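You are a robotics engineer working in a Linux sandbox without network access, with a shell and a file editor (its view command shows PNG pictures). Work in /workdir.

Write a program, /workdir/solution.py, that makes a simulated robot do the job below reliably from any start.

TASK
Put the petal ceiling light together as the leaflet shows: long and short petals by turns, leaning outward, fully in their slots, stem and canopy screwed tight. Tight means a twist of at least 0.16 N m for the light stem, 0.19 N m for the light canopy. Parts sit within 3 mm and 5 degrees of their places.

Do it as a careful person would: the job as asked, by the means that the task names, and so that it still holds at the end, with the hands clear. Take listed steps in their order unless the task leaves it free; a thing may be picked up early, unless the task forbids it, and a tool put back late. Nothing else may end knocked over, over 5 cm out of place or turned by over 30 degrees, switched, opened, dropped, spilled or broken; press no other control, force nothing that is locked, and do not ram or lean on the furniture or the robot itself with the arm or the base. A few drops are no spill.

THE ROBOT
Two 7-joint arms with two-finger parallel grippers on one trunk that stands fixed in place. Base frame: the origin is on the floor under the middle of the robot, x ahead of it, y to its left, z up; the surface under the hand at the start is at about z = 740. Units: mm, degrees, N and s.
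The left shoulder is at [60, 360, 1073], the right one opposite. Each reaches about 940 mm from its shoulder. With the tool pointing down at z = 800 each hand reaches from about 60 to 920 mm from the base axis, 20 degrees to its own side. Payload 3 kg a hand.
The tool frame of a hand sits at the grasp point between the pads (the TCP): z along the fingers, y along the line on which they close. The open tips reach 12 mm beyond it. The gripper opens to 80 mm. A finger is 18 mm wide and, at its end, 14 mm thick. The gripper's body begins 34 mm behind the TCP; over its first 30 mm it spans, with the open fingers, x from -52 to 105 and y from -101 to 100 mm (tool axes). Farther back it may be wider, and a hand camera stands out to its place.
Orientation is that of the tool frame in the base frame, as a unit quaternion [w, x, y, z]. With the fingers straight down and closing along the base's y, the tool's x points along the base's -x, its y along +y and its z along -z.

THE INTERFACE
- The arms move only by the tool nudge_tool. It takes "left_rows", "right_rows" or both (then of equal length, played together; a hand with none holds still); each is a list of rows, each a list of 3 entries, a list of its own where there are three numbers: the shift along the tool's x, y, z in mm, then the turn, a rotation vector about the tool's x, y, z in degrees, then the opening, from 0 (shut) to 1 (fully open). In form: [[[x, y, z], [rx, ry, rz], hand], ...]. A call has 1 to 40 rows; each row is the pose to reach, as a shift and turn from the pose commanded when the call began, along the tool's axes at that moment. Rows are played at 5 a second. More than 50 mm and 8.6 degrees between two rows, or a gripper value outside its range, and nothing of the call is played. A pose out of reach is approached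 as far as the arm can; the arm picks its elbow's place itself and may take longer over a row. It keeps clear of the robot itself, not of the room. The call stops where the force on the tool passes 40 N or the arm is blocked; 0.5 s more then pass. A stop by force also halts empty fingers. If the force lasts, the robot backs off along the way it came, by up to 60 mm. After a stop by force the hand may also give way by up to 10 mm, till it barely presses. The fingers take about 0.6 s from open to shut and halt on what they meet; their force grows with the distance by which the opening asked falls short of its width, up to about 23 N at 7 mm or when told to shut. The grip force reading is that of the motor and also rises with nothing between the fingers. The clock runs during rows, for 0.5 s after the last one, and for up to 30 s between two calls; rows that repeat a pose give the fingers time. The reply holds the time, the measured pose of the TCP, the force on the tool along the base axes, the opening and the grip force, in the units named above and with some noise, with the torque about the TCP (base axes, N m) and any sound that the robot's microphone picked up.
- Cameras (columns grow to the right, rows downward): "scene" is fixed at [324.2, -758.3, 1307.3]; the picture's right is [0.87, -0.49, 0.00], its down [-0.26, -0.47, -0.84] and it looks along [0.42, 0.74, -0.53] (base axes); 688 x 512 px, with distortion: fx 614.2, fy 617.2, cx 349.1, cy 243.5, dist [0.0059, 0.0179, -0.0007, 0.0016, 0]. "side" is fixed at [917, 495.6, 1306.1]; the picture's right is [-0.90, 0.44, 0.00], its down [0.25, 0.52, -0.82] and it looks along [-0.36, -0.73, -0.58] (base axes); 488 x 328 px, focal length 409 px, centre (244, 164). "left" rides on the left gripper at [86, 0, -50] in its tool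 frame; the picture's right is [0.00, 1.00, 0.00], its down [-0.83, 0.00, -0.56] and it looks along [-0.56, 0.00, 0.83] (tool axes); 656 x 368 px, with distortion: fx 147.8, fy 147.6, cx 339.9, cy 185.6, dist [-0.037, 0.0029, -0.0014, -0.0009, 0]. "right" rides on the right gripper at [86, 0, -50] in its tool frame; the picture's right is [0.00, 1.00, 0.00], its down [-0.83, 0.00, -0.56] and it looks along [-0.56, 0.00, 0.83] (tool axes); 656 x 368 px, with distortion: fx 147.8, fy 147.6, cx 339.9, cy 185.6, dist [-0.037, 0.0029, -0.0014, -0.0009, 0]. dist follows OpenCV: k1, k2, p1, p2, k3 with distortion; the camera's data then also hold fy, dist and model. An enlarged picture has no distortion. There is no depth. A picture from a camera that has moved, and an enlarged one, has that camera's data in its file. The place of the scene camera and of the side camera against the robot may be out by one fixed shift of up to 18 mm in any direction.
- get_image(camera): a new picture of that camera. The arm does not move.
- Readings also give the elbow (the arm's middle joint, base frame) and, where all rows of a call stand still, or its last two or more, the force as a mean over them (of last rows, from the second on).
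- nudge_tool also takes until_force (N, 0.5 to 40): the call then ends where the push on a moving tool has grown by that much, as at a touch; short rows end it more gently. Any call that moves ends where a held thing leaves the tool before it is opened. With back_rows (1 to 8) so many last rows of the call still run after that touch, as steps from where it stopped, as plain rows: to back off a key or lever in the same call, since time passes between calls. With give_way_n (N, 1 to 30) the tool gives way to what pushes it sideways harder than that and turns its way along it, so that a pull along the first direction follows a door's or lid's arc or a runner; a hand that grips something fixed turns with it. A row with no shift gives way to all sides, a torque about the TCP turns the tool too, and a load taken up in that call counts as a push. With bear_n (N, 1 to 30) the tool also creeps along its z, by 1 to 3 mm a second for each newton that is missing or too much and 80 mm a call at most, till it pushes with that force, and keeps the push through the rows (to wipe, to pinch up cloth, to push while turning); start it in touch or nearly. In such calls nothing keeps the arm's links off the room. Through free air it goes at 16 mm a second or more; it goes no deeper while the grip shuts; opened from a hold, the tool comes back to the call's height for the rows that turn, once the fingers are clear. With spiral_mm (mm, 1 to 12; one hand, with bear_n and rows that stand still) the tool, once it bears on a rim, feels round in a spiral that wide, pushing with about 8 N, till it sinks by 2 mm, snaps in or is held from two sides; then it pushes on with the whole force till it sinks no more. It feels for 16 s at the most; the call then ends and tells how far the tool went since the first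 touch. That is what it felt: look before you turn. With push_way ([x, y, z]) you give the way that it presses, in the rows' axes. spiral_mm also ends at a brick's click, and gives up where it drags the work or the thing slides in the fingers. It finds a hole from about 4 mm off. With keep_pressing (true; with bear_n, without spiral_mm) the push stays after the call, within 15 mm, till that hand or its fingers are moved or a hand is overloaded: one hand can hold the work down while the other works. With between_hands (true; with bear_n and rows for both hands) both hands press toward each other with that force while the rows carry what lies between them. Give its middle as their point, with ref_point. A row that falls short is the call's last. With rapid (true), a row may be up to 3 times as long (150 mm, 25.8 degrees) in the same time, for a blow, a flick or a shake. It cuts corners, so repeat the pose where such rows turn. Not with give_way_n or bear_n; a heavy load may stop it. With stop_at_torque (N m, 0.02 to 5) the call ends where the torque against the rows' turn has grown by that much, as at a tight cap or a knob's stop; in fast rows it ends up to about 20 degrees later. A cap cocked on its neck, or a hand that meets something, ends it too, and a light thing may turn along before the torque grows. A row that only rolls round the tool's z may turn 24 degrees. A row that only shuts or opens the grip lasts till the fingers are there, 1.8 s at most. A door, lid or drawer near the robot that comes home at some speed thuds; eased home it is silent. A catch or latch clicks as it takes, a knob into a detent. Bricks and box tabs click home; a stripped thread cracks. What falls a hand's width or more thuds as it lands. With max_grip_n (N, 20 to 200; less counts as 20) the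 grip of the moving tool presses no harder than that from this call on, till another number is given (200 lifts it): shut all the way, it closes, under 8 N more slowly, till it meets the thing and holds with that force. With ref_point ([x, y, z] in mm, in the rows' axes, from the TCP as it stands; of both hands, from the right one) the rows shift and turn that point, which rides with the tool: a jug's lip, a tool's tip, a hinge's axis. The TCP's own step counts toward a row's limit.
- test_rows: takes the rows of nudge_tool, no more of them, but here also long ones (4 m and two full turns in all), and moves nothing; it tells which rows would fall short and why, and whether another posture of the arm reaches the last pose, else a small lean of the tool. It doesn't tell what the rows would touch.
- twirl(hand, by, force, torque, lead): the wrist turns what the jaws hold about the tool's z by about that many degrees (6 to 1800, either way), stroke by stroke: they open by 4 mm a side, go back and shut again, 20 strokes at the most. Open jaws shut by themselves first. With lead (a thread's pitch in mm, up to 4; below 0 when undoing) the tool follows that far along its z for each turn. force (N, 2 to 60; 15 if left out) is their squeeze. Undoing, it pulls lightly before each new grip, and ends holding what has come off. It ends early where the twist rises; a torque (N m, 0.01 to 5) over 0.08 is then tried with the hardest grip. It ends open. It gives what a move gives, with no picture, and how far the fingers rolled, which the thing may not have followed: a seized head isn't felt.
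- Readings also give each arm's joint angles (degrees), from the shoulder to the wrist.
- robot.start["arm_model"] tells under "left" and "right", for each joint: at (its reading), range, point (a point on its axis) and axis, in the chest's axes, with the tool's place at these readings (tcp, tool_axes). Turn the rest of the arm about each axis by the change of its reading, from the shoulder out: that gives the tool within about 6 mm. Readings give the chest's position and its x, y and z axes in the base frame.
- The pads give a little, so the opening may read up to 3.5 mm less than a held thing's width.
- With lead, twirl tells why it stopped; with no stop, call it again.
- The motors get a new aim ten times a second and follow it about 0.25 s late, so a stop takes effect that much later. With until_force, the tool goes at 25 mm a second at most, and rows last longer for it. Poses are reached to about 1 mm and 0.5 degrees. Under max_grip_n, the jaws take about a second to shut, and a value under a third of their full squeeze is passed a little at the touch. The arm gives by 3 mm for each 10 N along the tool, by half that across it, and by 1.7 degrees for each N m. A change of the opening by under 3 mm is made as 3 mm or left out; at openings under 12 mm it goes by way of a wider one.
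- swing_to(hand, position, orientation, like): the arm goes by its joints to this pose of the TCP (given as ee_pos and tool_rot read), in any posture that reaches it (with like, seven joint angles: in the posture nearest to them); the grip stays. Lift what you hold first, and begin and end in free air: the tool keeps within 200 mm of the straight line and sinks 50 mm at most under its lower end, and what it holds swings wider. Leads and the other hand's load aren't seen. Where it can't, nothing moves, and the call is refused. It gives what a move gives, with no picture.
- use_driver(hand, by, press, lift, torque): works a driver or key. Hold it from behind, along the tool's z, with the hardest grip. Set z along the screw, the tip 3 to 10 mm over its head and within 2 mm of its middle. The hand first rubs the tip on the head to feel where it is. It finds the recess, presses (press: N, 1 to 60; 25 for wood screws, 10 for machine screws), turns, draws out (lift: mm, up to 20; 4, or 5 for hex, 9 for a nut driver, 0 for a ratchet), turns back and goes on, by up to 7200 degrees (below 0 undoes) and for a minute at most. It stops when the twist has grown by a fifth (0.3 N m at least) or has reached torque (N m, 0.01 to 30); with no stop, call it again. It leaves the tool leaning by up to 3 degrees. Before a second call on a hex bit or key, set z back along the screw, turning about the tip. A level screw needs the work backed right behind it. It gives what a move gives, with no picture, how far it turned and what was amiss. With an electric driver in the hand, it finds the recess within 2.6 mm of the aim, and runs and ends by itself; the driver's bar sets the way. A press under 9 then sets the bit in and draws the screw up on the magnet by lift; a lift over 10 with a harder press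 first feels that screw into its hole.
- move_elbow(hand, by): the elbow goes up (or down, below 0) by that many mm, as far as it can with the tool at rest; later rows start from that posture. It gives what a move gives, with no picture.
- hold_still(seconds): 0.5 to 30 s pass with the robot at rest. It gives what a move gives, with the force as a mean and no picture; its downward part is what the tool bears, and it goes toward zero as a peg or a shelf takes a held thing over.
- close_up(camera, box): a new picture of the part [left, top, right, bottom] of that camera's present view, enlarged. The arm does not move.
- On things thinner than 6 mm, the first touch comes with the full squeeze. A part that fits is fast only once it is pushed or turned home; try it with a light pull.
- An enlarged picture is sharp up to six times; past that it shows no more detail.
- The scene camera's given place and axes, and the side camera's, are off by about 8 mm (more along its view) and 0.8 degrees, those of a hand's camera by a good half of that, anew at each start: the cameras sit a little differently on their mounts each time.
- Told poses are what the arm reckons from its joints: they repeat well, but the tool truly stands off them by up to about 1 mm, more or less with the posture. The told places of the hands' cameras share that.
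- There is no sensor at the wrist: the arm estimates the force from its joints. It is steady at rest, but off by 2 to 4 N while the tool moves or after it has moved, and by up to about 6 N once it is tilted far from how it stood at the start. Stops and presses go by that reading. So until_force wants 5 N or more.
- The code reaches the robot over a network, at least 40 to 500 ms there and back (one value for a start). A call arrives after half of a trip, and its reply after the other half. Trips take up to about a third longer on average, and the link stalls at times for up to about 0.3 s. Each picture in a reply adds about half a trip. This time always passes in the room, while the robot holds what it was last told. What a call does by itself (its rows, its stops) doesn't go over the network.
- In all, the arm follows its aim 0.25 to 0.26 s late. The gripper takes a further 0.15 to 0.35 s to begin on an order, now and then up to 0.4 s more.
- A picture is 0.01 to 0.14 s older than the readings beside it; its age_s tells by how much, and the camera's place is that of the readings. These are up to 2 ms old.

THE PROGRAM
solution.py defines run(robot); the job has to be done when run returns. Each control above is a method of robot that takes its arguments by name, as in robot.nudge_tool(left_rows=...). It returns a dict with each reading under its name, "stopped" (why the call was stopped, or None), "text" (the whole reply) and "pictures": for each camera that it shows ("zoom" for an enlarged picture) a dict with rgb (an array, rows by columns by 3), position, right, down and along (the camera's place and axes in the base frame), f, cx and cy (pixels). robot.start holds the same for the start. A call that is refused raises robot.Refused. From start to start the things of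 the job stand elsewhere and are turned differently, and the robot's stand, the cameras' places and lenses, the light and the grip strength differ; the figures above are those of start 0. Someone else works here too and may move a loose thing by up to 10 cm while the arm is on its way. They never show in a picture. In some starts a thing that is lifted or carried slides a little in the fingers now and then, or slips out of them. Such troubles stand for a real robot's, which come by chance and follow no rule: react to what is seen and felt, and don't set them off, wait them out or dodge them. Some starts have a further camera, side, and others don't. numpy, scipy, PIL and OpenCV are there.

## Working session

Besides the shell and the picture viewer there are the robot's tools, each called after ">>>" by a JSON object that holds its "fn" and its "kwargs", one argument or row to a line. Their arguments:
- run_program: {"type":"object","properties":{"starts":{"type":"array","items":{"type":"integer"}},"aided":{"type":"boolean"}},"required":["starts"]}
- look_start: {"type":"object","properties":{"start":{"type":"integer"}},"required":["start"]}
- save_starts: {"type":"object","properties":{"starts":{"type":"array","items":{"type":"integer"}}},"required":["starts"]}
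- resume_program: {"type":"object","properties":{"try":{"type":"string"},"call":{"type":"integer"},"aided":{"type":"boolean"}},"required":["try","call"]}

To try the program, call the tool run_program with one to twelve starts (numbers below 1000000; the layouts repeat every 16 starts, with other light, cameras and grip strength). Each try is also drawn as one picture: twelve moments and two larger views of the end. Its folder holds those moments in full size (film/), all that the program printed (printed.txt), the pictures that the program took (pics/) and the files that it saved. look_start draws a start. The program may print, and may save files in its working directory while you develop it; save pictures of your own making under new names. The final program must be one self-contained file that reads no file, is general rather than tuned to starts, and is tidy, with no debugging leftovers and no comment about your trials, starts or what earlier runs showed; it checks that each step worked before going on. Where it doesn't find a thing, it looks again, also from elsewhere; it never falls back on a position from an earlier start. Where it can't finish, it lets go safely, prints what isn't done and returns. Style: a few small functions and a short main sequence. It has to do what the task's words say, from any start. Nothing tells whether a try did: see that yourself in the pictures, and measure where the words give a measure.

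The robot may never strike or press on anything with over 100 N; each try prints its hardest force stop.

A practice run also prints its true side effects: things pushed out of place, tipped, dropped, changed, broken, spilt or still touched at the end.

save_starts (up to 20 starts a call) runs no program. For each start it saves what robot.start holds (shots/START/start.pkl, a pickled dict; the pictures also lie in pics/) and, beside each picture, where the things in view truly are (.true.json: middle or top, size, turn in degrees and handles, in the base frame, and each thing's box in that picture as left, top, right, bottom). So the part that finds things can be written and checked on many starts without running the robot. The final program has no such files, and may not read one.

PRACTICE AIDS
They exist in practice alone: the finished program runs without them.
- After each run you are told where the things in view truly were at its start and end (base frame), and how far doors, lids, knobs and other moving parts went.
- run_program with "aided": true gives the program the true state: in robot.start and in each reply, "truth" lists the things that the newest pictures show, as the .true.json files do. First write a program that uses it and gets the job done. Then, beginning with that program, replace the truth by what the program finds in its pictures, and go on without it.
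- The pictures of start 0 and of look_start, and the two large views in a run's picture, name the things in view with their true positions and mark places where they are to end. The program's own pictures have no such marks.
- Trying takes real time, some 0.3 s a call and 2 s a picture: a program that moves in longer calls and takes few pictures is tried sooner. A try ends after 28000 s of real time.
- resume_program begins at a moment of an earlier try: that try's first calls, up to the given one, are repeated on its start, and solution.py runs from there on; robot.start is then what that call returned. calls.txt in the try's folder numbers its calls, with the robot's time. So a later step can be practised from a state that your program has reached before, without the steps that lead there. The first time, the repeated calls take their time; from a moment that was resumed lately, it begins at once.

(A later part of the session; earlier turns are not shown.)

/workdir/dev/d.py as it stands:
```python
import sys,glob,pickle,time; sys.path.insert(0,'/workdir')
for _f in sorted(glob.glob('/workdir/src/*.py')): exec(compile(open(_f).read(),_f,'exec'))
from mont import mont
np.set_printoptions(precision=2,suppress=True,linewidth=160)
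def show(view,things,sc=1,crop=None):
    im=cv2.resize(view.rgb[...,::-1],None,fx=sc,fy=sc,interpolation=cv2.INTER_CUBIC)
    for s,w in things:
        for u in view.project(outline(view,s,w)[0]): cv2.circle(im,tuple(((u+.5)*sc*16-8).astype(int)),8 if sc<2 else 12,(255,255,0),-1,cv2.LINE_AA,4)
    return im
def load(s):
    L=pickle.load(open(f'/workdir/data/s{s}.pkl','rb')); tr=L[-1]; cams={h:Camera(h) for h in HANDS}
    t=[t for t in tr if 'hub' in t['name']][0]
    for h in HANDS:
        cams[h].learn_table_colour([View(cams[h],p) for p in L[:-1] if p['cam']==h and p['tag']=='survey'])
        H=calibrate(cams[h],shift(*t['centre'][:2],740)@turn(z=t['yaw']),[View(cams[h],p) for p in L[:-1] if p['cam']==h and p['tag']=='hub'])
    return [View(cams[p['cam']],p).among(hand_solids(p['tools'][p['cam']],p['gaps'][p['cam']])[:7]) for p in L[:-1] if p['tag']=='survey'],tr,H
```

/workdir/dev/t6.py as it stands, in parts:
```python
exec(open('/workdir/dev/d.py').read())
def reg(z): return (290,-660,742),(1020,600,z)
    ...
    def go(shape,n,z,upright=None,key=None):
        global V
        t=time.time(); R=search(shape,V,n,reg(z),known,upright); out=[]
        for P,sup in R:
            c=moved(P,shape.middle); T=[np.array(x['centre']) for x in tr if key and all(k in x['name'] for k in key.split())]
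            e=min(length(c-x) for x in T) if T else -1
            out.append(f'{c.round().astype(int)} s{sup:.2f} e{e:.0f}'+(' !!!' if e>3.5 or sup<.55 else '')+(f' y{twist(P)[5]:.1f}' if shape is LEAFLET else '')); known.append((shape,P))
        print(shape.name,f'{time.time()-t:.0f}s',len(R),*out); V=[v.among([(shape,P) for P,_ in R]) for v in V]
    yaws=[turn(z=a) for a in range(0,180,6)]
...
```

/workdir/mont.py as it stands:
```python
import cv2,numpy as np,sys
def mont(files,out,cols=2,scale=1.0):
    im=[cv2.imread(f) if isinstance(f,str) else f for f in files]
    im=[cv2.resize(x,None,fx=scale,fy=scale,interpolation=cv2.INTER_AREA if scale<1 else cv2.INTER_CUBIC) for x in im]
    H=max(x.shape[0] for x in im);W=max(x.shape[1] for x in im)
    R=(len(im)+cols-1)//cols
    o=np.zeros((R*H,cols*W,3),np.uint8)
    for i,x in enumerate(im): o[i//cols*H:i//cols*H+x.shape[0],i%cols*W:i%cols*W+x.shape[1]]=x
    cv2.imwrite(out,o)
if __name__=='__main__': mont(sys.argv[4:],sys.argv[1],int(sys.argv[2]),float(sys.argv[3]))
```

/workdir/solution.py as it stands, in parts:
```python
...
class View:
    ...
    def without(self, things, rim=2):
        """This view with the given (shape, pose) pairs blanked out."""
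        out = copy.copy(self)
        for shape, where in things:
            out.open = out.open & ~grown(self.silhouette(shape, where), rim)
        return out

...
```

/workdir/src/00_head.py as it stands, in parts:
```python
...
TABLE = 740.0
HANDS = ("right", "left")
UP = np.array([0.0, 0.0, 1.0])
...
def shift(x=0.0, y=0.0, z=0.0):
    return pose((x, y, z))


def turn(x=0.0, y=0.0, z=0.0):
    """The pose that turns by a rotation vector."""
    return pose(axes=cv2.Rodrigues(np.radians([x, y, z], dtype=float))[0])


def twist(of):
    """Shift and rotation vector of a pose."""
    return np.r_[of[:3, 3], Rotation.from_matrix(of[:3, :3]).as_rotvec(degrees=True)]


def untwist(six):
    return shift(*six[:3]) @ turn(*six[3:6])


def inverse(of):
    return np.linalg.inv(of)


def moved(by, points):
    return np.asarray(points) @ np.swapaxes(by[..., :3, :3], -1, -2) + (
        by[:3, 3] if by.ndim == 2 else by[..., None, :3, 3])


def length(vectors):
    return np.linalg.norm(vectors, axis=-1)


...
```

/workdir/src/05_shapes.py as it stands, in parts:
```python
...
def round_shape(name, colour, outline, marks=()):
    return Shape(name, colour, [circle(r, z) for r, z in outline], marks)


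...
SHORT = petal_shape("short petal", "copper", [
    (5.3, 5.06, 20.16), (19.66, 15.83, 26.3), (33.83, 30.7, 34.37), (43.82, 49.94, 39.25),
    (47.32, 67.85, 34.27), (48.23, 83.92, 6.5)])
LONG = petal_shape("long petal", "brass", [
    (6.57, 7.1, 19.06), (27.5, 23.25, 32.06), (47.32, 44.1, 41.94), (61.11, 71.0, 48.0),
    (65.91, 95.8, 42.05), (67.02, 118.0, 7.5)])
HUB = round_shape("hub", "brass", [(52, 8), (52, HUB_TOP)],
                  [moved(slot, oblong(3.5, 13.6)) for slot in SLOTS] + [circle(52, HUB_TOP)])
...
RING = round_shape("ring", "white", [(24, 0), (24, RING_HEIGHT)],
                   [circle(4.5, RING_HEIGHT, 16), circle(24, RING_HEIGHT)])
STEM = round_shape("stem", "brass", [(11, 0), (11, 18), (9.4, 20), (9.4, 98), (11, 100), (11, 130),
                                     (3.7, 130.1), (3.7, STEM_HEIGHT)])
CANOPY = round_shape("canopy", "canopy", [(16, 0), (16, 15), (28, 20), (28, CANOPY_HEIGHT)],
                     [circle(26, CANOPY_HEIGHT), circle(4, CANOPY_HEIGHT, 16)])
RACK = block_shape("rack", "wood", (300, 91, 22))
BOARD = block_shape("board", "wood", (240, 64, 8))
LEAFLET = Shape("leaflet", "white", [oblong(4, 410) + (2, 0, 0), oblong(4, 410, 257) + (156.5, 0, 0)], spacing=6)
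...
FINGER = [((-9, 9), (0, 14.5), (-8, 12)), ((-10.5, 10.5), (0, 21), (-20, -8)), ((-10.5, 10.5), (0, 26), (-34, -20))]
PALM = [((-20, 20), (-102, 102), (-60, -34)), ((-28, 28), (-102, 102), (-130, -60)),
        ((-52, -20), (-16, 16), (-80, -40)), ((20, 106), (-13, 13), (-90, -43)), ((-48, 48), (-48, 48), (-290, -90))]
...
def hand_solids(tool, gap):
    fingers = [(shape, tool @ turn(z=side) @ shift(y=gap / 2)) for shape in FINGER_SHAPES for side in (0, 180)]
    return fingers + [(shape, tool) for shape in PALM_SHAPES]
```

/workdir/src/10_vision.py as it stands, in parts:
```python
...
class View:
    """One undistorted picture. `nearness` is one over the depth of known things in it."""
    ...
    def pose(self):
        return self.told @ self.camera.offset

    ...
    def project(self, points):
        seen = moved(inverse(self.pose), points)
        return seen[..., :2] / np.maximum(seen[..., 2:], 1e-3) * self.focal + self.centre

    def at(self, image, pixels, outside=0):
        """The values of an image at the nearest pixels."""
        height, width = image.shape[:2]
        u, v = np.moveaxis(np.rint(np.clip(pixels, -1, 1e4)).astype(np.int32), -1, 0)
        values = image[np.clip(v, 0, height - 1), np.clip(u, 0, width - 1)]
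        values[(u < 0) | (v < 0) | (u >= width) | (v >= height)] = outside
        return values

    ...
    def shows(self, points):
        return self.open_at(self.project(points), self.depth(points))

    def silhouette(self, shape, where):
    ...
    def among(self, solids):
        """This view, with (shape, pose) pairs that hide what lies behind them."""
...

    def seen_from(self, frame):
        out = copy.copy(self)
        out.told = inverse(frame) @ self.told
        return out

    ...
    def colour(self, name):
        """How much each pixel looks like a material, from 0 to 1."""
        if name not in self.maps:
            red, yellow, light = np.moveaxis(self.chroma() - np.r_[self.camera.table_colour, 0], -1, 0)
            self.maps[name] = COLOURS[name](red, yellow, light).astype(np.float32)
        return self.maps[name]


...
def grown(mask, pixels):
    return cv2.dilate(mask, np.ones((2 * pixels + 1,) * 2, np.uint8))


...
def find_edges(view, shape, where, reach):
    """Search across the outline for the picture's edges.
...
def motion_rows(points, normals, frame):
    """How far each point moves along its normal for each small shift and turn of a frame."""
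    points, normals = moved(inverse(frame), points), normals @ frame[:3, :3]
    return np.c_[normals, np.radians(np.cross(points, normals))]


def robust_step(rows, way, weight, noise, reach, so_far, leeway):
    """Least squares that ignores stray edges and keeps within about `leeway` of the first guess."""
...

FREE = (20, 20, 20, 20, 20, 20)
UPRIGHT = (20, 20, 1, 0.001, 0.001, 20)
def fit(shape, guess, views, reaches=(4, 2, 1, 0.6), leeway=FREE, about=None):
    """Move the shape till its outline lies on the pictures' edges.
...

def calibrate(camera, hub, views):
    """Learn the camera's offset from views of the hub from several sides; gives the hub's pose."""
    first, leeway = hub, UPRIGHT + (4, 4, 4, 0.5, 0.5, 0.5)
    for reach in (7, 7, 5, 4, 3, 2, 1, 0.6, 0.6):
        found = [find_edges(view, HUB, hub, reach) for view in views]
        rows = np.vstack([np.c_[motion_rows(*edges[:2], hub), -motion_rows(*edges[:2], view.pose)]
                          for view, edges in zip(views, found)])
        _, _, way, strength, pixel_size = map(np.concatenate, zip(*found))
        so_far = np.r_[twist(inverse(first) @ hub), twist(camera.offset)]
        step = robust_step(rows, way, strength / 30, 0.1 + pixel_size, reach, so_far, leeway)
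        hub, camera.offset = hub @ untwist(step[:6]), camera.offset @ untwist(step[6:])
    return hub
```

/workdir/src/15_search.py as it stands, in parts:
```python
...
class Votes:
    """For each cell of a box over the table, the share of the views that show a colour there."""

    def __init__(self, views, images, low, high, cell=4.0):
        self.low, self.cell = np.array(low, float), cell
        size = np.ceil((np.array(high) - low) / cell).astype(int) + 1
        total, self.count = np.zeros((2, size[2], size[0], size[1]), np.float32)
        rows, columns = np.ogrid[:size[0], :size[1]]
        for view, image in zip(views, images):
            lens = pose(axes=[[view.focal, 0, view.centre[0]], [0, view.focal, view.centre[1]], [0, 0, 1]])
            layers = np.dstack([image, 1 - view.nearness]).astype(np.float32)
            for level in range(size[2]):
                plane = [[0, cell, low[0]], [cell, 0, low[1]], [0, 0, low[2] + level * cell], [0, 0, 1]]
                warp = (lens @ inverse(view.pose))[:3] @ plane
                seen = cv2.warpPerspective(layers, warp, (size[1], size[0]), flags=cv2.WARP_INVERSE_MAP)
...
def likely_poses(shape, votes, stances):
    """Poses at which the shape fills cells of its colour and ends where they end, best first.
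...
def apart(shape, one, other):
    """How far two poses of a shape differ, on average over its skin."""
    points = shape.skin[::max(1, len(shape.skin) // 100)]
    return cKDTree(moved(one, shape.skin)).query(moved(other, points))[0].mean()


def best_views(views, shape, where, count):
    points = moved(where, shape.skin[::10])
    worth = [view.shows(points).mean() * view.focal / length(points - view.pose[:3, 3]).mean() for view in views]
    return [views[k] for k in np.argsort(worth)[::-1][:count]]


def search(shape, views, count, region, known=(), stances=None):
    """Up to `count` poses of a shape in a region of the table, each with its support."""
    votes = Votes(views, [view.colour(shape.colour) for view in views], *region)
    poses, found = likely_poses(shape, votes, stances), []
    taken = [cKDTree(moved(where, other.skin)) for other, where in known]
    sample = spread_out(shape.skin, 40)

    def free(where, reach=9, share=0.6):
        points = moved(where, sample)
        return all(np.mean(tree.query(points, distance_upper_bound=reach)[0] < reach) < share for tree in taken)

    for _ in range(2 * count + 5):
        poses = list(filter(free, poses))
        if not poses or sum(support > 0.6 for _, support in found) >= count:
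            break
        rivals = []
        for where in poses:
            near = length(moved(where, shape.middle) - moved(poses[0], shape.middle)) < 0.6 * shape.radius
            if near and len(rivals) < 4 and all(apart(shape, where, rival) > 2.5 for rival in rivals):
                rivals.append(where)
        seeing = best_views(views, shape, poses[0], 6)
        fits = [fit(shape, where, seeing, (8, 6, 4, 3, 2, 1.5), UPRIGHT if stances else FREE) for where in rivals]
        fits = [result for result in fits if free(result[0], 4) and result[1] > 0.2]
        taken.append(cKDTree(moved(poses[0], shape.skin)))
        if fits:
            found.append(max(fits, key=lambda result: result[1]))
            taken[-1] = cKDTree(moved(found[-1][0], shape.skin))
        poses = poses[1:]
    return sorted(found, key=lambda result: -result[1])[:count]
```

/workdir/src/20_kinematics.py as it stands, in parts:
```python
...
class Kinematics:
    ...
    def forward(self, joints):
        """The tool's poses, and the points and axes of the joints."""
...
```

```bash
cd /workdir && pkill -f t6.py; python3 - <<'EOF'
import re
p='src/15_search.py'; s=open(p).read()
i=s.index('def best_views')
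s=s[:i]+'''def best_views(views, shape, where, count):
    points = moved(where, shape.skin[::10])
    worth = [view.shows(points).mean() * view.focal / length(points - view.pose[:3, 3]).mean() for view in views]
    return [views[k] for k in np.argsort(worth)[::-1][:count] if worth[k] > 0]


def fill(shape, where, views):
    """How much of the shape shows in its own colour, counted in whole views."""
    points = moved(where, shape.skin[::max(1, len(shape.skin) // 150)])
    return sum(np.mean(view.at(view.colour(shape.colour), view.project(points)) * view.shows(points)) for view in views)


def search_once(shape, views, count, region, stances):
    """Fit the likeliest poses; each find is blanked out, so that it is found only once."""
    votes = Votes(views, [view.colour(shape.colour) for view in views], *region)
    poses, found = likely_poses(shape, votes, stances), []
    for _ in range(count + 3):
        if not poses or len(found) == count:
            break
        middles = moved(np.array(poses), shape.middle[None])[:, 0]
        near, rivals = length(middles - middles[0]) < 0.5 * shape.radius, []
        for where in itertools.compress(poses, near):
            if len(rivals) < 5 and all(apart(shape, where, rival) > 2.5 for rival in rivals):
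                rivals.append(where)
        seeing = best_views(views, shape, poses[0], 6)
        fits = [fit(shape, where, seeing, (8, 6, 4, 3, 2, 1.5), UPRIGHT if stances else FREE) for where in rivals]
        where, support = max(fits, key=lambda result: result[1])
        poses = list(itertools.compress(poses, ~near))
        if support > 0.3 and fill(shape, where, seeing) > 1:
            found.append((where, support))
            views = [view.without([(shape, where)]) for view in views]
            poses = [other for other in poses if fill(shape, other, best_views(views, shape, other, 4)) > 1]
    return found


def search(shape, views, count, region, stances=None):
    """Up to `count` poses of a shape in a region of the table, each with its support."""
    sure = []
    while True:
        found = search_once(shape, views, count - len(sure), region, stances)
        good = [result for result in found if result[1] > 0.6]
        if not good or len(sure + good) == count:
            return sure + found
        sure += good
        views = [view.without([(shape, where) for where, _ in good]) for view in views]


'''
open(p,'w').write(s)
p='src/10_vision.py'; s=open(p).read()
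s=s.replace('''    def seen_from(self, frame):''','''    def without(self, solids):
        """This view, with all that is in line with these (shape, pose) pairs blanked out."""
        out = copy.copy(self)
        for shape, where in solids:
            out.nearness = np.maximum(out.nearness, grown(self.silhouette(shape, where), 4))
        return out

    def seen_from(self, frame):''')
i=s.index('def calibrate')
s=s[:i]+'''def calibrate(things, views, reaches):
    """Fit (shape, pose, leeway) triples and the offsets of the views' cameras together; gives the poses."""
    cameras = list(dict.fromkeys(view.camera for view in views))
    shapes, firsts, leeways = zip(*things)
    poses, leeway = list(firsts), np.r_[np.ravel(leeways), (4, 4, 4, 0.5, 0.5, 0.5) * len(cameras)]
    for reach in reaches:
        found, rows = [], []
        for k, (shape, where) in enumerate(zip(shapes, poses)):
            for view in views:
                found.append(find_edges(view, shape, where, reach))
                rows.append(np.zeros((len(found[-1][0]), len(leeway) // 6, 6)))
                rows[-1][:, k] = motion_rows(*found[-1][:2], where)
                rows[-1][:, len(poses) + cameras.index(view.camera)] = -motion_rows(*found[-1][:2], view.pose)
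        _, _, way, strength, pixel_size = map(np.concatenate, zip(*found))
        so_far = [twist(inverse(first) @ now) for first, now in zip(firsts, poses)]
        so_far = np.ravel(so_far + [twist(camera.offset) for camera in cameras])
        steps = robust_step(np.vstack(rows).reshape(len(way), -1), way, strength / 30, 0.1 + pixel_size,
                            reach, so_far, leeway).reshape(-1, 6)
        poses = [where @ untwist(step) for where, step in zip(poses, steps)]
        for camera, step in zip(cameras, steps[len(poses):]):
            camera.offset = camera.offset @ untwist(step)
    return poses


'''
open(p,'w').write(s)
p='dev/d.py'; s=open(p).read()
s=s.replace("H=calibrate(cams[h],shift(*t['centre'][:2],740)@turn(z=t['yaw']),[View(cams[h],p) for p in L[:-1] if p['cam']==h and p['tag']=='hub'])","H,=calibrate([(HUB,shift(*t['centre'][:2],740)@turn(z=t['yaw']),UPRIGHT)],[View(cams[h],p) for p in L[:-1] if p['cam']==h and p['tag']=='hub'],(7,7,5,4,3,2,1,.6,.6)); load.hub[h]=H; load.hv[h]=[View(cams[h],p) for p in L[:-1] if p['cam']==h and p['tag']=='hub']")
s+="load.hub={}; load.hv={}\n"
open(p,'w').write(s)
EOF
cat > dev/t7.py <<'EOF'
exec(open('/workdir/dev/d.py').read())
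NAMES={s.name:s for s in(HUB,RACK,BOARD,LEAFLET,CANOPY,RING,STEM,SHORT,LONG)}
for s in map(int,sys.argv[1:]):
    V,tr,H=load(s); K=[(NAMES[n],P) for n,P in pickle.load(open(f'data/k{s}.pkl','rb'))]
    t=[t for t in tr if 'hub' in t['name']][0]
    cams={v.camera.name:v.camera for v in V}
    for h in HANDS: print(s,h,'hub err',twist(inverse(shift(*t['centre'][:2],740)@turn(z=t['yaw']))@load.hub[h]),twist(cams[h].offset))
    T=[np.array(x['centre']) for x in tr]
    def err(sh,P): c=moved(P,sh.middle); return min((c-x for x in T),key=length)
    K=[(sh,P) for sh,P in K if sh is HUB or (sh in(RING,CANOPY,LONG,SHORT,STEM) and length(err(sh,P))<6)]
    V=[v.among(K) for v in V]
    t0=time.time(); R=calibrate([(sh,P,FREE if sh in(LONG,SHORT) else UPRIGHT) for sh,P in K],V+load.hv['left']+load.hv['right'],(3,3,2,1.5,1,1)); print(time.time()-t0)
    for h in HANDS: print(h,twist(cams[h].offset))
    for (sh,P),Q in zip(K,R): print('  ',sh.name,err(sh,P).round(1),err(sh,Q).round(1),round(fit(sh,Q,best_views(V,sh,Q,6),(1.5,),FREE)[1],2))
EOF
python3 dev/t7.py 23 28
```

```text
23 right hub err [-1.43  0.1   1.08 -0.    0.   -0.34] [ 6.2  -4.75 -0.18  0.02  0.26 -0.18]
23 left hub err [ 1.43  1.09  0.88  0.   -0.   -0.28] [ 0.02 -0.59  4.01  0.49 -0.18 -0.13]
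2.973536729812622
right [ 7.14 -5.73 -0.38 -0.23  0.07 -0.46]
left [ 2.03 -1.95  2.07  0.49 -0.14 -0.15]
   hub [  0.6   1.8 -12.3] [  0.    1.4 -13.3] 0.98
   canopy [-0.2  2.1  3.2] [-1.   1.4  2.8] 0.8
   ring [ 1.6 -0.2  0.8] [-0.4  2.1  1.8] 0.94
   stem [-1.3  0.3  4.5] [-2.4  0.3  4.5] 0.36
   short petal [ 1.5  0.8 -0.6] [-0.4  2.9  1.1] 0.98
   short petal [ 1.7 -0.8 -0.3] [-0.7  1.5  1. ] 0.96
   short petal [1.9 0.2 1.9] [-0.1  1.7  2.9] 0.99
   short petal [ 1.2  0.1 -0.3] [-0.7  2.2  1.2] 1.0
   long petal [0.2 1.9 2.1] [0.3 1.9 1.3] 0.95
   long petal [0.5 2.  1.9] [0.4 1.4 0.6] 0.95
   long petal [0.5 3.  1.8] [0.9 3.2 1.2] 0.87
28 right hub err [ 2.36 -0.44  0.35 -0.   -0.    0.47] [0.5  0.74 5.56 0.36 0.14 0.05]
28 left hub err [-0.64  0.52 -0.45  0.   -0.   -0.01] [-1.73 -0.54 -0.53 -0.15 -0.32 -0.08]
3.374448299407959
right [ 3.25 -1.61  4.82  0.46 -0.18  0.22]
left [-2.63 -0.6  -0.49 -0.14 -0.14 -0.21]
   hub [ -0.5   0.6 -15.4] [ -0.7   0.3 -15.7] 0.96
   ring [-0.7  0.3 -0.1] [-0.8  0.5 -0.5] 0.94
   stem [ 0.1  0.1 -0.6] [-0.7  0.7 -0.7] 0.55
   short petal [-0.4  0.3 -0.8] [-0.4  0.5 -1.2] 0.98
   short petal [-0.7  1.1  1. ] [-1.4  1.1 -1. ] 0.98
   short petal [-0.5  0.3 -0.7] [-1.   0.3 -0.6] 0.9
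   short petal [-0.1  1.3 -1.2] [-0.5  1.1 -1.6] 0.93
   long petal [ 3.6  0.3 -0.6] [ 0.4  0.9 -0.7] 0.88
   long petal [ 2.   1.4 -0.1] [-0.2  1.8 -2.2] 0.76
   long petal [3.8 0.6 0.3] [ 0.7  1.5 -1.2] 0.84
   long petal [3.4 1.7 0.3] [ 0.7  1.9 -2.1] 0.84
   long petal [-5.   1.4 -0.9] [-1.  -1.  -1.7] 0.86
```

```bash
cd /workdir
grep -h -m3 -i "tw " runs/00[6-9]*/printed.txt runs/01[01]*/printed.txt | cut -c1-330 | head -8; python3 - <<'EOF'
import pickle,glob
for f in sorted(glob.glob('/workdir/runs/01[12]*/log.pkl')):
    for p in pickle.load(open(f,'rb'))[:12:3]: print(f[-22:],p['cam'],p.get('box') and [round(b) for b in p['box']],p['rgb'].shape,round(p['f']))
d=pickle.load(open('/workdir/shots/0/start.pkl','rb')); print({k:v for k,v in d['pictures']['left'].items() if k!='rgb'})
EOF
ls runs/013*; head -c 700 runs/013*/calls.txt
```

```text
tw [644.0, -114.2, 954.6] F [-0.4  0.7  1. ] T [ 0.07 -0.23  0.06] sd 0.00 j7 101.6 71.0 [(644.0, -115.0, 772.0, 75.0), (644.0, -115.0, 865.0, 75.0), (644.0, -115.0, 945.0, 100.0)] fingers rolled: 1070.0 | strokes: 7
tw [643.0, -115.9, 953.4] F [-0.4  0.1 -0.3] T [ 0.04 -0.12  0.02] sd 0.00 j7 -119.6 70.3 [(643.0, -115.0, 772.0, 30.0), (643.0, -115.0, 865.0, 28.0), (643.0, -115.0, 944.0, 45.0)] fingers rolled: 428.0 | strokes: 6 | stopped: it turns too hard, or the strokes slip, at about 0.43 N m
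tw [643.0, -115.3, 914.6] F [0.2, 0.3, 0.8] Tz 0.08 j7 -26.5 hub [643.0, -115.0] [74.0, 91.0, 90.0] fingers rolled: 347.0 | strokes: 4 | stopped: the twist at the wrist rose to the torque asked for
tw [642.9, -114.9, 955.8] F [0.9, -0.2, 2.5] Tz -0.05 j7 -17.7 hub [643.0, -115.0] [75.0, 82.0, 45.0] fingers rolled: 406.0 | strokes: 9
tw [643.1, -115.0, 954.2] F [0.7, 0.4, -0.3] Tz 0.17 j7 62.3 hub [643.0, -115.0] [75.0, 82.0, 21.0] fingers rolled: 385.0 | strokes: 9
uns/012_start0/log.pkl right [284, 154, 396, 218] (373, 656, 3) 854
uns/012_start0/log.pkl right [284, 154, 397, 217] (373, 656, 3) 852
uns/012_start0/log.pkl left [279, 151, 400, 219] (373, 656, 3) 794
uns/012_start0/log.pkl right [239, 128, 442, 242] (373, 656, 3) 466
{'position': array([ 490.4,  204.5, 1087.1]), 'right': array([1.8e-03, 1.0e+00, 8.0e-04]), 'down': array([ 0.8275, -0.0019,  0.5614]), 'along': array([ 5.614e-01, -3.000e-04, -8.275e-01]), 'f': 147.8, 'cx': 339.9, 'cy': 185.6, 'fy': 147.6, 'dist': array([-0.037 ,  0.0029, -0.0014, -0.0009,  0.    ]), 'model': 'radial', 'age_s': 0.116}
runs/013_start10:
calls.txt
film
film.png
log.pkl
pics
printed.txt
solution.py

runs/013_start5:
calls.txt
film
film.png
log.pkl
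pics
printed.txt
solution.py
==> runs/013_start10/calls.txt <==
1 2.7 s nudge_tool
2 4.9 s nudge_tool
3 5.2 s close_up
4 8.4 s nudge_tool
5 8.7 s close_up
6 11.8 s nudge_tool
7 12.1 s close_up
8 15.2 s nudge_tool
9 15.5 s close_up
10 19.6 s nudge_tool
11 23.0 s nudge_tool
12 23.3 s close_up
13 26.4 s nudge_tool
14 26.7 s close_up
15 29.9 s nudge_tool
16 30.2 s close_up
17 33.3 s nudge_tool
18 33.6 s close_up
19 39.4 s nudge_tool
20 39.6 s close_up
21 41.0 s nudge_tool
22 41.3 s close_up
23 42.7 s nudge_tool
24 43.0 s close_up
25 44.5 s nudge_tool
26 44.8 s close_up
27 46.5 s nudge_tool
28 46.8 s close_up
29 48.8 s nudge_tool
30 49.0 s close_up
31 52.6 s nudge_tool

==> runs/013_start5/calls.txt <==
1 2.5 s nudge_tool
2 4.8 s nudge_tool
3 5.1 s close_up
4 8.3 s nudge_tool
5 8.6 s close_up
6 11.8 s nudge_tool
7 12.2 s close_up
8 15.3 s nudge_tool
9 15.7 s close_up
10 19.6 s nudge_tool
11 23.8 s nudge_tool
12 24.1 s close_up
13 27.4 s nudge_tool
14 27.7 s close_up
15 30.9 s nudge_tool
16 31.2 s close_up
17 34.4 s nudge_tool
18 34.7 s close_up
19 40.1 s nudge_tool
20 40.4 s close_up
21 41.9 s nudge_tool
22 42.2 s close_up
23 43.6 s nudge_tool
24 43.9 s close_up
25 45.5 s nudge_tool
26 45.9 s close_up
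27 47.7 s nudge_tool
28 48.0 s close_up
29 49.8 s nudge_tool
30 50.1 s close_up
31 54.0 s nudge_tool
32 58.6 s nudge_tool
33 60.4 s nudge_tool
34 63.4 s nudge_tool
35 63.7 s close_up
36 64.2 s
```

```bash
cd /workdir && sed -i 's/R=search(shape,V,n,reg(z),known,upright)/R=search(shape,V,n,reg(z),upright)/; s/V=\[v.among(\[(shape,P) for P,_ in R\]) for v in V\]/V=[(v.among if shape.colour=="wood" or shape is LEAFLET else v.without)([(shape,P) for P,_ in R]) for v in V]/; s/e>3.5 or sup<.55/e>5.5 or sup<.45/; /^#(V/d' dev/t6.py && (python3 dev/t6.py 16 17 18 19 23 > v/t6a.txt 2>&1 & python3 dev/t6.py 21 26 27 28 29 > v/t6b.txt 2>&1; wait); cat v/t6a.txt v/t6b.txt | grep -E '==|!!!|Error|petal [0-9]+s [0-4]' | cut -c1-220
```

```text
== 0
== 1
canopy 5s 1 [933 486 783] s0.31 e653 !!!
== 2
canopy 3s 1 [935 389 779] s0.38 e654 !!!
== 3
== 7
canopy 5s 1 [897 573 784] s0.35 e643 !!!
short petal 8s 5 [724 301 748] s0.97 e2 [622 131 746] s0.83 e1 [865 274 748] s0.85 e2 [581 223 775] s0.88 e3 [422 267 753] s0.57 e8 !!!
== 5
canopy 4s 1 [ 846 -181  784] s0.31 e77 !!!
== 10
== 11
== 12
== 13
long petal 12s 5 [ 637 -199  745] s0.88 e1 [ 611 -507  761] s0.95 e1 [ 692 -391  813] s0.96 e1 [ 749 -368  812] s0.94 e1 [ 816 -364  799] s0.47 e25 !!!
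```

```bash
cd /workdir && python3 - <<'EOF'
p='src/15_search.py'; s=open(p).read()
old=s[s.index("        seeing = best_views(views, shape, poses[0], 6)"):s.index("        poses = list(itertools.compress(poses, ~near))")]
new='''        seeing, leeway = best_views(views, shape, poses[0], 6), UPRIGHT if stances else FREE
        where, support = best_fit(shape, rivals, seeing, leeway)
        if support < SURE:
            where, support = best_fit(shape, [where @ change for change in look_alikes(shape)], seeing, leeway)
'''
s=s.replace(old,new)
s=s.replace('''def search_once(''','''def look_alikes(shape):
    """Changes of a pose that leave much of the outline as it was."""
    if shape is HUB:
        return [turn(z=angle) for angle in range(0, 36, 9)]
    if shape is LEAFLET:
        return [shift(y=step) for step in sorted(range(-98, 99, 14), key=abs)]
    if shape not in PETALS:
        return [shift(z=step) for step in (0, -8, 8)]
    middle = shape.skin.mean(0)
    chord, *others = np.linalg.svd(shape.skin - middle, full_matrices=False)[2]
    turns = [chord * angle for angle in (0, 180, 35, -35, 145, -145)] + [axis * 180 for axis in others]
    return [shift(*middle) @ turn(*by) @ shift(*-middle) for by in turns]


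def search_once(''')
open(p,'w').write(s)
p='src/10_vision.py'; s=open(p).read()
s=s.replace('''def calibrate(''','''def best_fit(shape, guesses, views, leeway=FREE):
    """Fit from several guesses, till one is sure."""
    best = guesses[0], 0.0
    for guess in guesses:
        best = max(best, fit(shape, guess, views, (8, 6, 4, 3, 2, 1.2), leeway), key=lambda result: result[1])
        if best[1] > SURE:
            break
    return best


def calibrate(''').replace('''FREE = (20,''','''SURE = 0.85
FREE = (20,''')
open(p,'w').write(s)
p='src/05_shapes.py'; s=open(p).read()
s=s.replace('HUB = round_shape("hub"','PETALS = (SHORT, LONG)\nHUB = round_shape("hub"')
open(p,'w').write(s)
EOF
cat > dev/t6.py <<'EOF'
exec(open('/workdir/dev/d.py').read())
def reg(z): return (290,-660,742),(1020,600,z)
for s in map(int,sys.argv[1:]):
    V,tr,H=load(s); V0=V; known=[]; print('==',s-16)
    def go(shape,n,z,upright=None,key=None):
        global V
        t=time.time(); W=V if shape.colour not in('white','canopy') else [v.without([k for k in known if k[0] is LEAFLET]) for v in V]
        R=search(shape,W,n,reg(z),upright); out=[]
        for P,sup in R:
            c=moved(P,shape.middle); T=[np.array(x['centre']) for x in tr if key and all(k in x['name'] for k in key.split())]
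            e=min(length(c-x) for x in T) if T else -1
            out.append(f'{c.round().astype(int)} s{sup:.2f} e{e:.0f}'+(' !!!' if e>5.5 and shape is not RACK or sup<.45 else '')); known.append((shape,P))
        print(shape.name,f'{time.time()-t:.0f}s',len(R),'!!!'*(len(R)<n),*out); V=[(v.among if shape.colour=="wood" or shape is LEAFLET else v.without)([(shape,P) for P,_ in R]) for v in V]
    yaws=[turn(z=a) for a in range(0,180,6)]
    go(HUB,1,780,[turn(z=a) for a in range(0,36,6)]); go(RACK,2,775,yaws,'block'); go(BOARD,1,760,yaws); go(LEAFLET,2,765,[shift(-15)])
    up=[shift(z=z) for z in(0,8,22)]
    go(RING,1,810,up,'ring'); go(STEM,1,900,up,'stem'); go(CANOPY,1,810,up,'canopy'); go(SHORT,5,865,None,'short'); go(LONG,5,895,None,'long')
    pickle.dump([(sh.name,P) for sh,P in known],open(f'data/k{s}.pkl','wb'))
    V=V0; mont([show(V[i],known)[::-1,::-1] for i in(12,3,13,4)],f'v/k{s}.png',2)
EOF
(python3 dev/t6.py 17 18 23 26 > v/t6a.txt 2>&1 & python3 dev/t6.py 21 28 29 30 > v/t6b.txt 2>&1; wait); cat v/t6a.txt v/t6b.txt | grep -E '==|!!!|Error|leaflet|canopy' | cut -c1-200
```

```text
== 1
leaflet 7s 1 !!! [974 -75 873] s0.76 e-1
canopy 5s 1  [ 841 -160  765] s0.72 e1
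== 2
leaflet 11s 1 !!! [ 975 -186  873] s0.71 e-1
canopy 5s 1  [934 389 780] s0.40 e654 !!!
== 7
leaflet 10s 1 !!! [928  15 871] s0.64 e-1
canopy 4s 1  [885 579 791] s0.38 e646 !!!
== 10
leaflet 3s 1 !!! [978 -30 873] s0.54 e-1
canopy 3s 1  [ 830 -143  766] s0.66 e1
== 5
leaflet 7s 1 !!! [923 -75 875] s0.75 e-1
canopy 5s 1  [ 781 -146  766] s0.73 e1
== 12
leaflet 9s 1 !!! [922  15 874] s0.61 e-1
canopy 5s 1  [793 -59 764] s0.60 e4
== 13
leaflet 10s 1 !!! [ 974 -124  873] s0.83 e-1
canopy 5s 1  [ 779 -229  765] s0.73 e1
== 14
leaflet 6s 1 !!! [974 115 873] s0.66 e-1
canopy 4s 1  [840 -10 766] s0.76 e1
```

```bash
cd /workdir && sed -i 's/fill(shape, where, seeing) > 1:/fill(shape, where, seeing) > enough:/; s/best_views(views, shape, other, 4)) > 1\]/best_views(views, shape, other, 4)) > enough]/; s/    poses, found = likely_poses(shape, votes, stances), \[\]/    poses, found, enough = likely_poses(shape, votes, stances), [], min(1, (80 \/ shape.radius) ** 2)/' src/15_search.py && (python3 dev/t6.py 18 23 26 > v/t6a.txt 2>&1 & python3 dev/t6.py 21 28 29  > v/t6b.txt 2>&1; wait); cat v/t6a.txt v/t6b.txt | grep -E '==|!!!|Error|leaflet' | cut -c1-200
```

```text
== 2
leaflet 5s 2  [973 345 874] s0.75 e-1 [ 975 -186  873] s0.71 e-1
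== 7
leaflet 5s 2  [928  15 871] s0.64 e-1 [929 566 868] s0.71 e-1
stem 2s 1  [788  20 822] s0.63 e6 !!!
== 10
leaflet 5s 2  [978 -30 873] s0.54 e-1 [1093  333  871] s0.35 e-1 !!!
== 5
leaflet 7s 2  [927 453 865] s0.73 e-1 [923 -75 875] s0.75 e-1
== 12
leaflet 6s 2  [922  15 874] s0.61 e-1 [1033  351  864] s0.33 e-1 !!!
== 13
leaflet 6s 2  [ 974 -124  873] s0.83 e-1 [973 396 875] s0.79 e-1
```

View /workdir/v/k21.png

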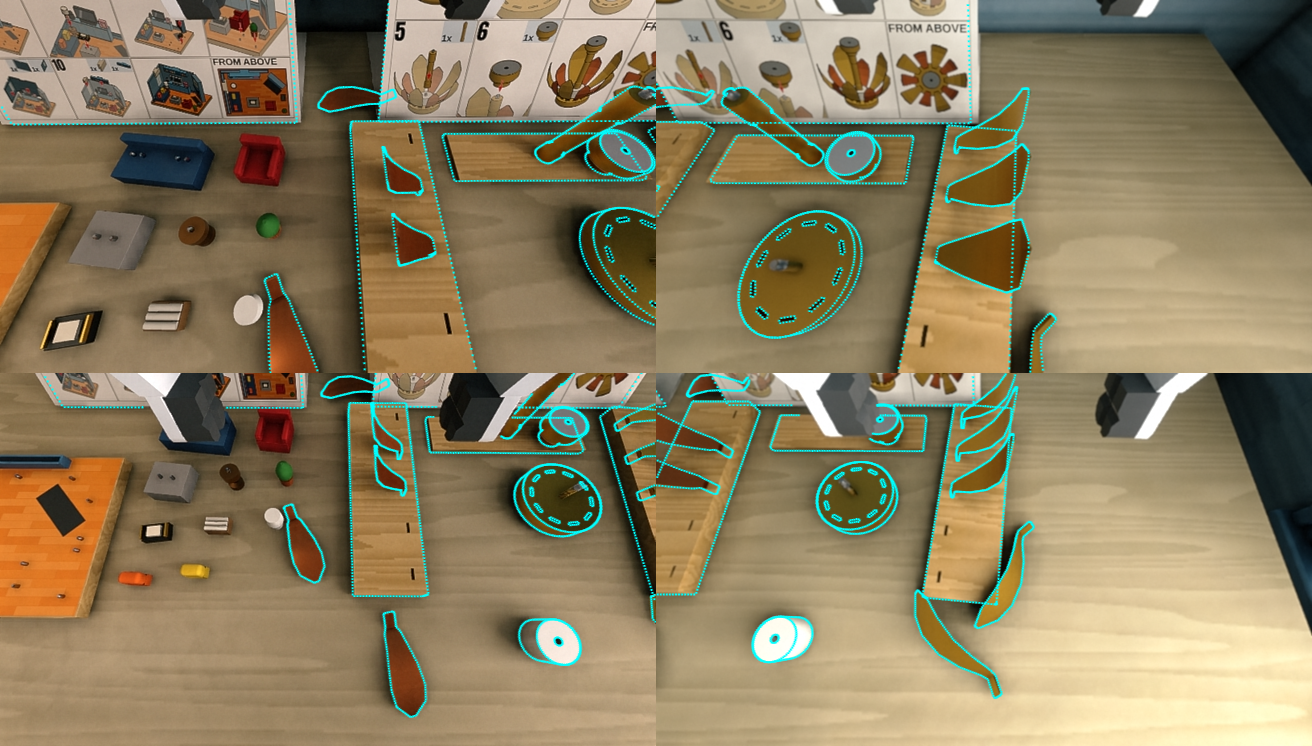

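```bash
cd /workdir && python3 - <<'EOF'
p='src/15_search.py'; s=open(p).read()
s=s[:s.index('def search_once(')]+'''def fit_likeliest(shape, poses, views, leeway):
    """Fit the first pose and its rivals at that place; gives the result and the poses elsewhere."""
    middles = moved(np.array(poses), shape.middle[None])[:, 0]
    near, rivals = length(middles - middles[0]) < 0.5 * shape.radius, []
    for where in itertools.compress(poses, near):
        if len(rivals) < 5 and all(apart(shape, where, rival) > 2.5 for rival in rivals):
            rivals.append(where)
    views = best_views(views, shape, poses[0], 6)
    where, support = best_fit(shape, rivals, views, leeway)
    where, support = best_fit(shape, [where @ change for change in look_alikes(shape)], views, leeway)
    return where, support, list(itertools.compress(poses, ~near))


def search(shape, views, count, height, stances=None):
    """Up to `count` poses of a shape below a height. Each find is blanked out, so that it counts once."""
    found, doubtful, before = [], [], -1

    def shows(where):
        return fill(shape, where, best_views(views, shape, where, 5)) > min(1, (80 / shape.radius) ** 2)

    while before < len(found) < count:
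        before = len(found)
        poses = likely_poses(shape, Votes(views, [view.colour(shape.colour) for view in views], height), stances)
        for _ in range(count - before + 3):
            if poses and len(found) < count:
                where, support, poses = fit_likeliest(shape, poses, views, UPRIGHT if stances else FREE)
                if support > 0.55 and shows(where):
                    found.append(where)
                    views = [view.without([(shape, where)]) for view in views]
                    poses = list(filter(shows, poses))
                elif support > 0.35:
                    doubtful.append((support, where))
    for _, where in sorted(doubtful, key=lambda pair: -pair[0]):
        if len(found) < count and shows(where):
            found.append(where)
            views = [view.without([(shape, where)]) for view in views]
    return found


def find_clutter(views):
    """Points that fill whatever else stands on the table, in views with the known things blanked out."""
    votes = Votes(views, [1 - view.colour("table") for view in views], 200, cell=5)
    filled = (votes.share > 0.8) & (votes.count >= 2)
    filled = ndimage.binary_opening(filled, np.ones((2, 2, 1)))
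    filled[..., 0] = filled[..., 1]
    return votes.places(np.logical_and.accumulate(filled, axis=2))


'''
s=s.replace('''    """For each cell of a box over the table, the share of the views that show a colour there."""

    def __init__(self, views, images, low, high, cell=4.0):
        self.low, self.cell = np.array(low, float), cell
        size = np.ceil((np.array(high) - low) / cell).astype(int) + 1
''','''    """For each cell over the table, up to a height, the share of the views that show a colour there."""

    def __init__(self, views, images, height, cell=4.0):
        low = self.low = np.array([295, -700, TABLE + 2])
        self.cell = cell
        size = np.ceil(((1040, 780, TABLE + height) - low) / cell).astype(int) + 1
''')
open(p,'w').write(s)
EOF
cat > src/25_room.py <<'EOF'
# ---------------------------------------------------------------- room for the hands

def hand_boxes(gap):
    """Low and high corners of the hand's parts; the wider ones get a margin."""
    boxes = np.array(FINGER + PALM, float) + np.outer([0, 0, 0, 3, 4, 4, 4, 8], (-1, 1))[:, None]
    boxes[:len(FINGER), 1] += gap / 2
    return boxes[..., 0], boxes[..., 1]


def hand_room(tool, gap, points):
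    """How far a hand is from the nearest of the points, up to 25 mm."""
    low, high = hand_boxes(gap)
    local = (points - tool[:3, 3]) @ tool[:3, :3]
    local[:, 1] = abs(local[:, 1])
    local = local[(local < (135, 135, 37)).all(1) & (local[:, 0] > -85)]
    return np.maximum(low[:, None] - local, local - high[:, None]).max(2).min(initial=25)


def hand_height(tool, gap):
    """How far the lowest point of a hand is above the table."""
    up = tool[2, :3] * (1, -np.sign(tool[2, 1]), 1)
    return tool[2, 3] + np.minimum(*(corners * up for corners in hand_boxes(gap))).sum(1).min() - TABLE


def arm_balls(kinematics, joints):
    """Middles of balls that fill the wrist and the forearm, for many postures."""
    points = kinematics.forward(joints)[1]
    elbow, wrist, last = points[:, 3:4], points[:, 4:5], points[:, 6:]
    return np.concatenate([last, wrist + np.linspace(0, 1, 6)[:, None] * (elbow - wrist)], 1)


def arm_skin(kinematics, joints, tool, gap):
    """Points on a hand and its forearm."""
    ball = ARM_RADIUS * Rotation.random(60, random_state=0).as_matrix()[:, 0]
    links = arm_balls(kinematics, joints[None])[0][:, None] + ball
    return np.vstack([skin_of(hand_solids(tool, gap)), links.reshape(-1, 3)])


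def skin_of(solids):
    return np.vstack([np.zeros((0, 3))] + [moved(where, shape.skin) for shape, where in solids])


class Obstacles:
    """The table and points above it that an arm has to keep clear of."""

    def __init__(self, points):
        self.points, self.tree = points, cKDTree(points, balanced_tree=False)

    def near(self, place, radius):
        return self.points[length(self.points - place) < radius]

    def room_at(self, points, most=25):
        """How far the points are from the nearest obstacle."""
        distances = self.tree.query(points, distance_upper_bound=most)[0]
        return np.minimum(distances, points[..., 2] - TABLE).min(-1, initial=most)

    def room_for(self, kinematics, joints, tools, gap):
        """How far a hand and its arm are from the nearest obstacle, for many poses."""
        places = tools[:, :3, 3]
        points = self.near(places.mean(0), 320 + length(places - places.mean(0)).max())
        hand = [min(hand_room(tool, gap, points), hand_height(tool, gap)) for tool in tools]
        return np.minimum(hand, self.room_at(arm_balls(kinematics, joints), ARM_RADIUS + 25) - ARM_RADIUS)


EOF
sed -i 's/^HANDS = ("right", "left")/HANDS = ("right", "left")\nARM_RADIUS = 72.0/' src/00_head.py
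cat > dev/t6.py <<'EOF'
exec(open('/workdir/dev/d.py').read())
for s in map(int,sys.argv[1:]):
    V,tr,H=load(s); V0=V; known=[]; print('==',s-16)
    def go(shape,n,z,upright=None,key=None):
        global V
        t=time.time(); W=V if shape.colour not in('white','canopy') else [v.without([k for k in known if k[0] is LEAFLET]) for v in V]
        R=search(shape,W,n,z-740,upright); out=[]
        for P in R:
            c=moved(P,shape.middle); T=[np.array(x['centre']) for x in tr if key and all(k in x['name'] for k in key.split())]
            e=min(length(c-x) for x in T) if T else -1
            out.append(f'{c.round().astype(int)} e{e:.0f}'+(' !!!' if e>5.5 and shape is not RACK else '')); known.append((shape,P))
        print(shape.name,f'{time.time()-t:.0f}s',len(R),'!!!'*(len(R)<n),*out); V=[(v.among if shape.colour=="wood" or shape is LEAFLET else v.without)([(shape,P) for P in R]) for v in V]
    yaws=[turn(z=a) for a in range(0,180,6)]
    go(HUB,1,780,[turn(z=a) for a in range(0,36,6)]); go(RACK,2,775,yaws,'block'); go(BOARD,1,760,yaws); go(LEAFLET,2,765,[shift(-15)])
    up=[shift(z=z) for z in(0,8,22)]
    go(RING,1,810,up,'ring'); go(STEM,1,900,up,'stem'); go(CANOPY,1,810,up,'canopy'); go(SHORT,5,865,None,'short'); go(LONG,5,895,None,'long')
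    C=find_clutter([v.without(known) for v in V0])
    pickle.dump(([(sh.name,P) for sh,P in known],C),open(f'data/k{s}.pkl','wb'))
    V=V0; mont([show(V[i],known)[::-1,::-1] for i in(12,3,13,4)],f'v/k{s}.png',2)
EOF
(python3 dev/t6.py 16 17 18 19 20 21 22 23 > v/t6a.txt 2>&1 &) ; (python3 dev/t6.py 24 25 26 27 28 29 30 31 > v/t6b.txt 2>&1 &); grep -h "tw " runs/01[01]*/printed.txt runs/009*/printed.txt | cut -c90-330 | head -12
```

```text
[(644.0, -115.0, 772.0, 75.0), (644.0, -115.0, 865.0, 75.0), (644.0, -115.0, 945.0, 100.0)] fingers rolled: 1070.0 | strokes: 7
 [(643.0, -115.0, 772.0, 30.0), (643.0, -115.0, 865.0, 28.0), (643.0, -115.0, 944.0, 45.0)] fingers rolled: 428.0 | strokes: 6 | stopped: it turns too hard, or the strokes slip, at about 0.43 N m
1.0, 90.0] fingers rolled: 347.0 | strokes: 4 | stopped: the twist at the wrist rose to the torque asked for
 82.0, 45.0] fingers rolled: 406.0 | strokes: 9
2.0, 21.0] fingers rolled: 385.0 | strokes: 9
 82.0, -81.0] fingers rolled: 461.0 | strokes: 9
```

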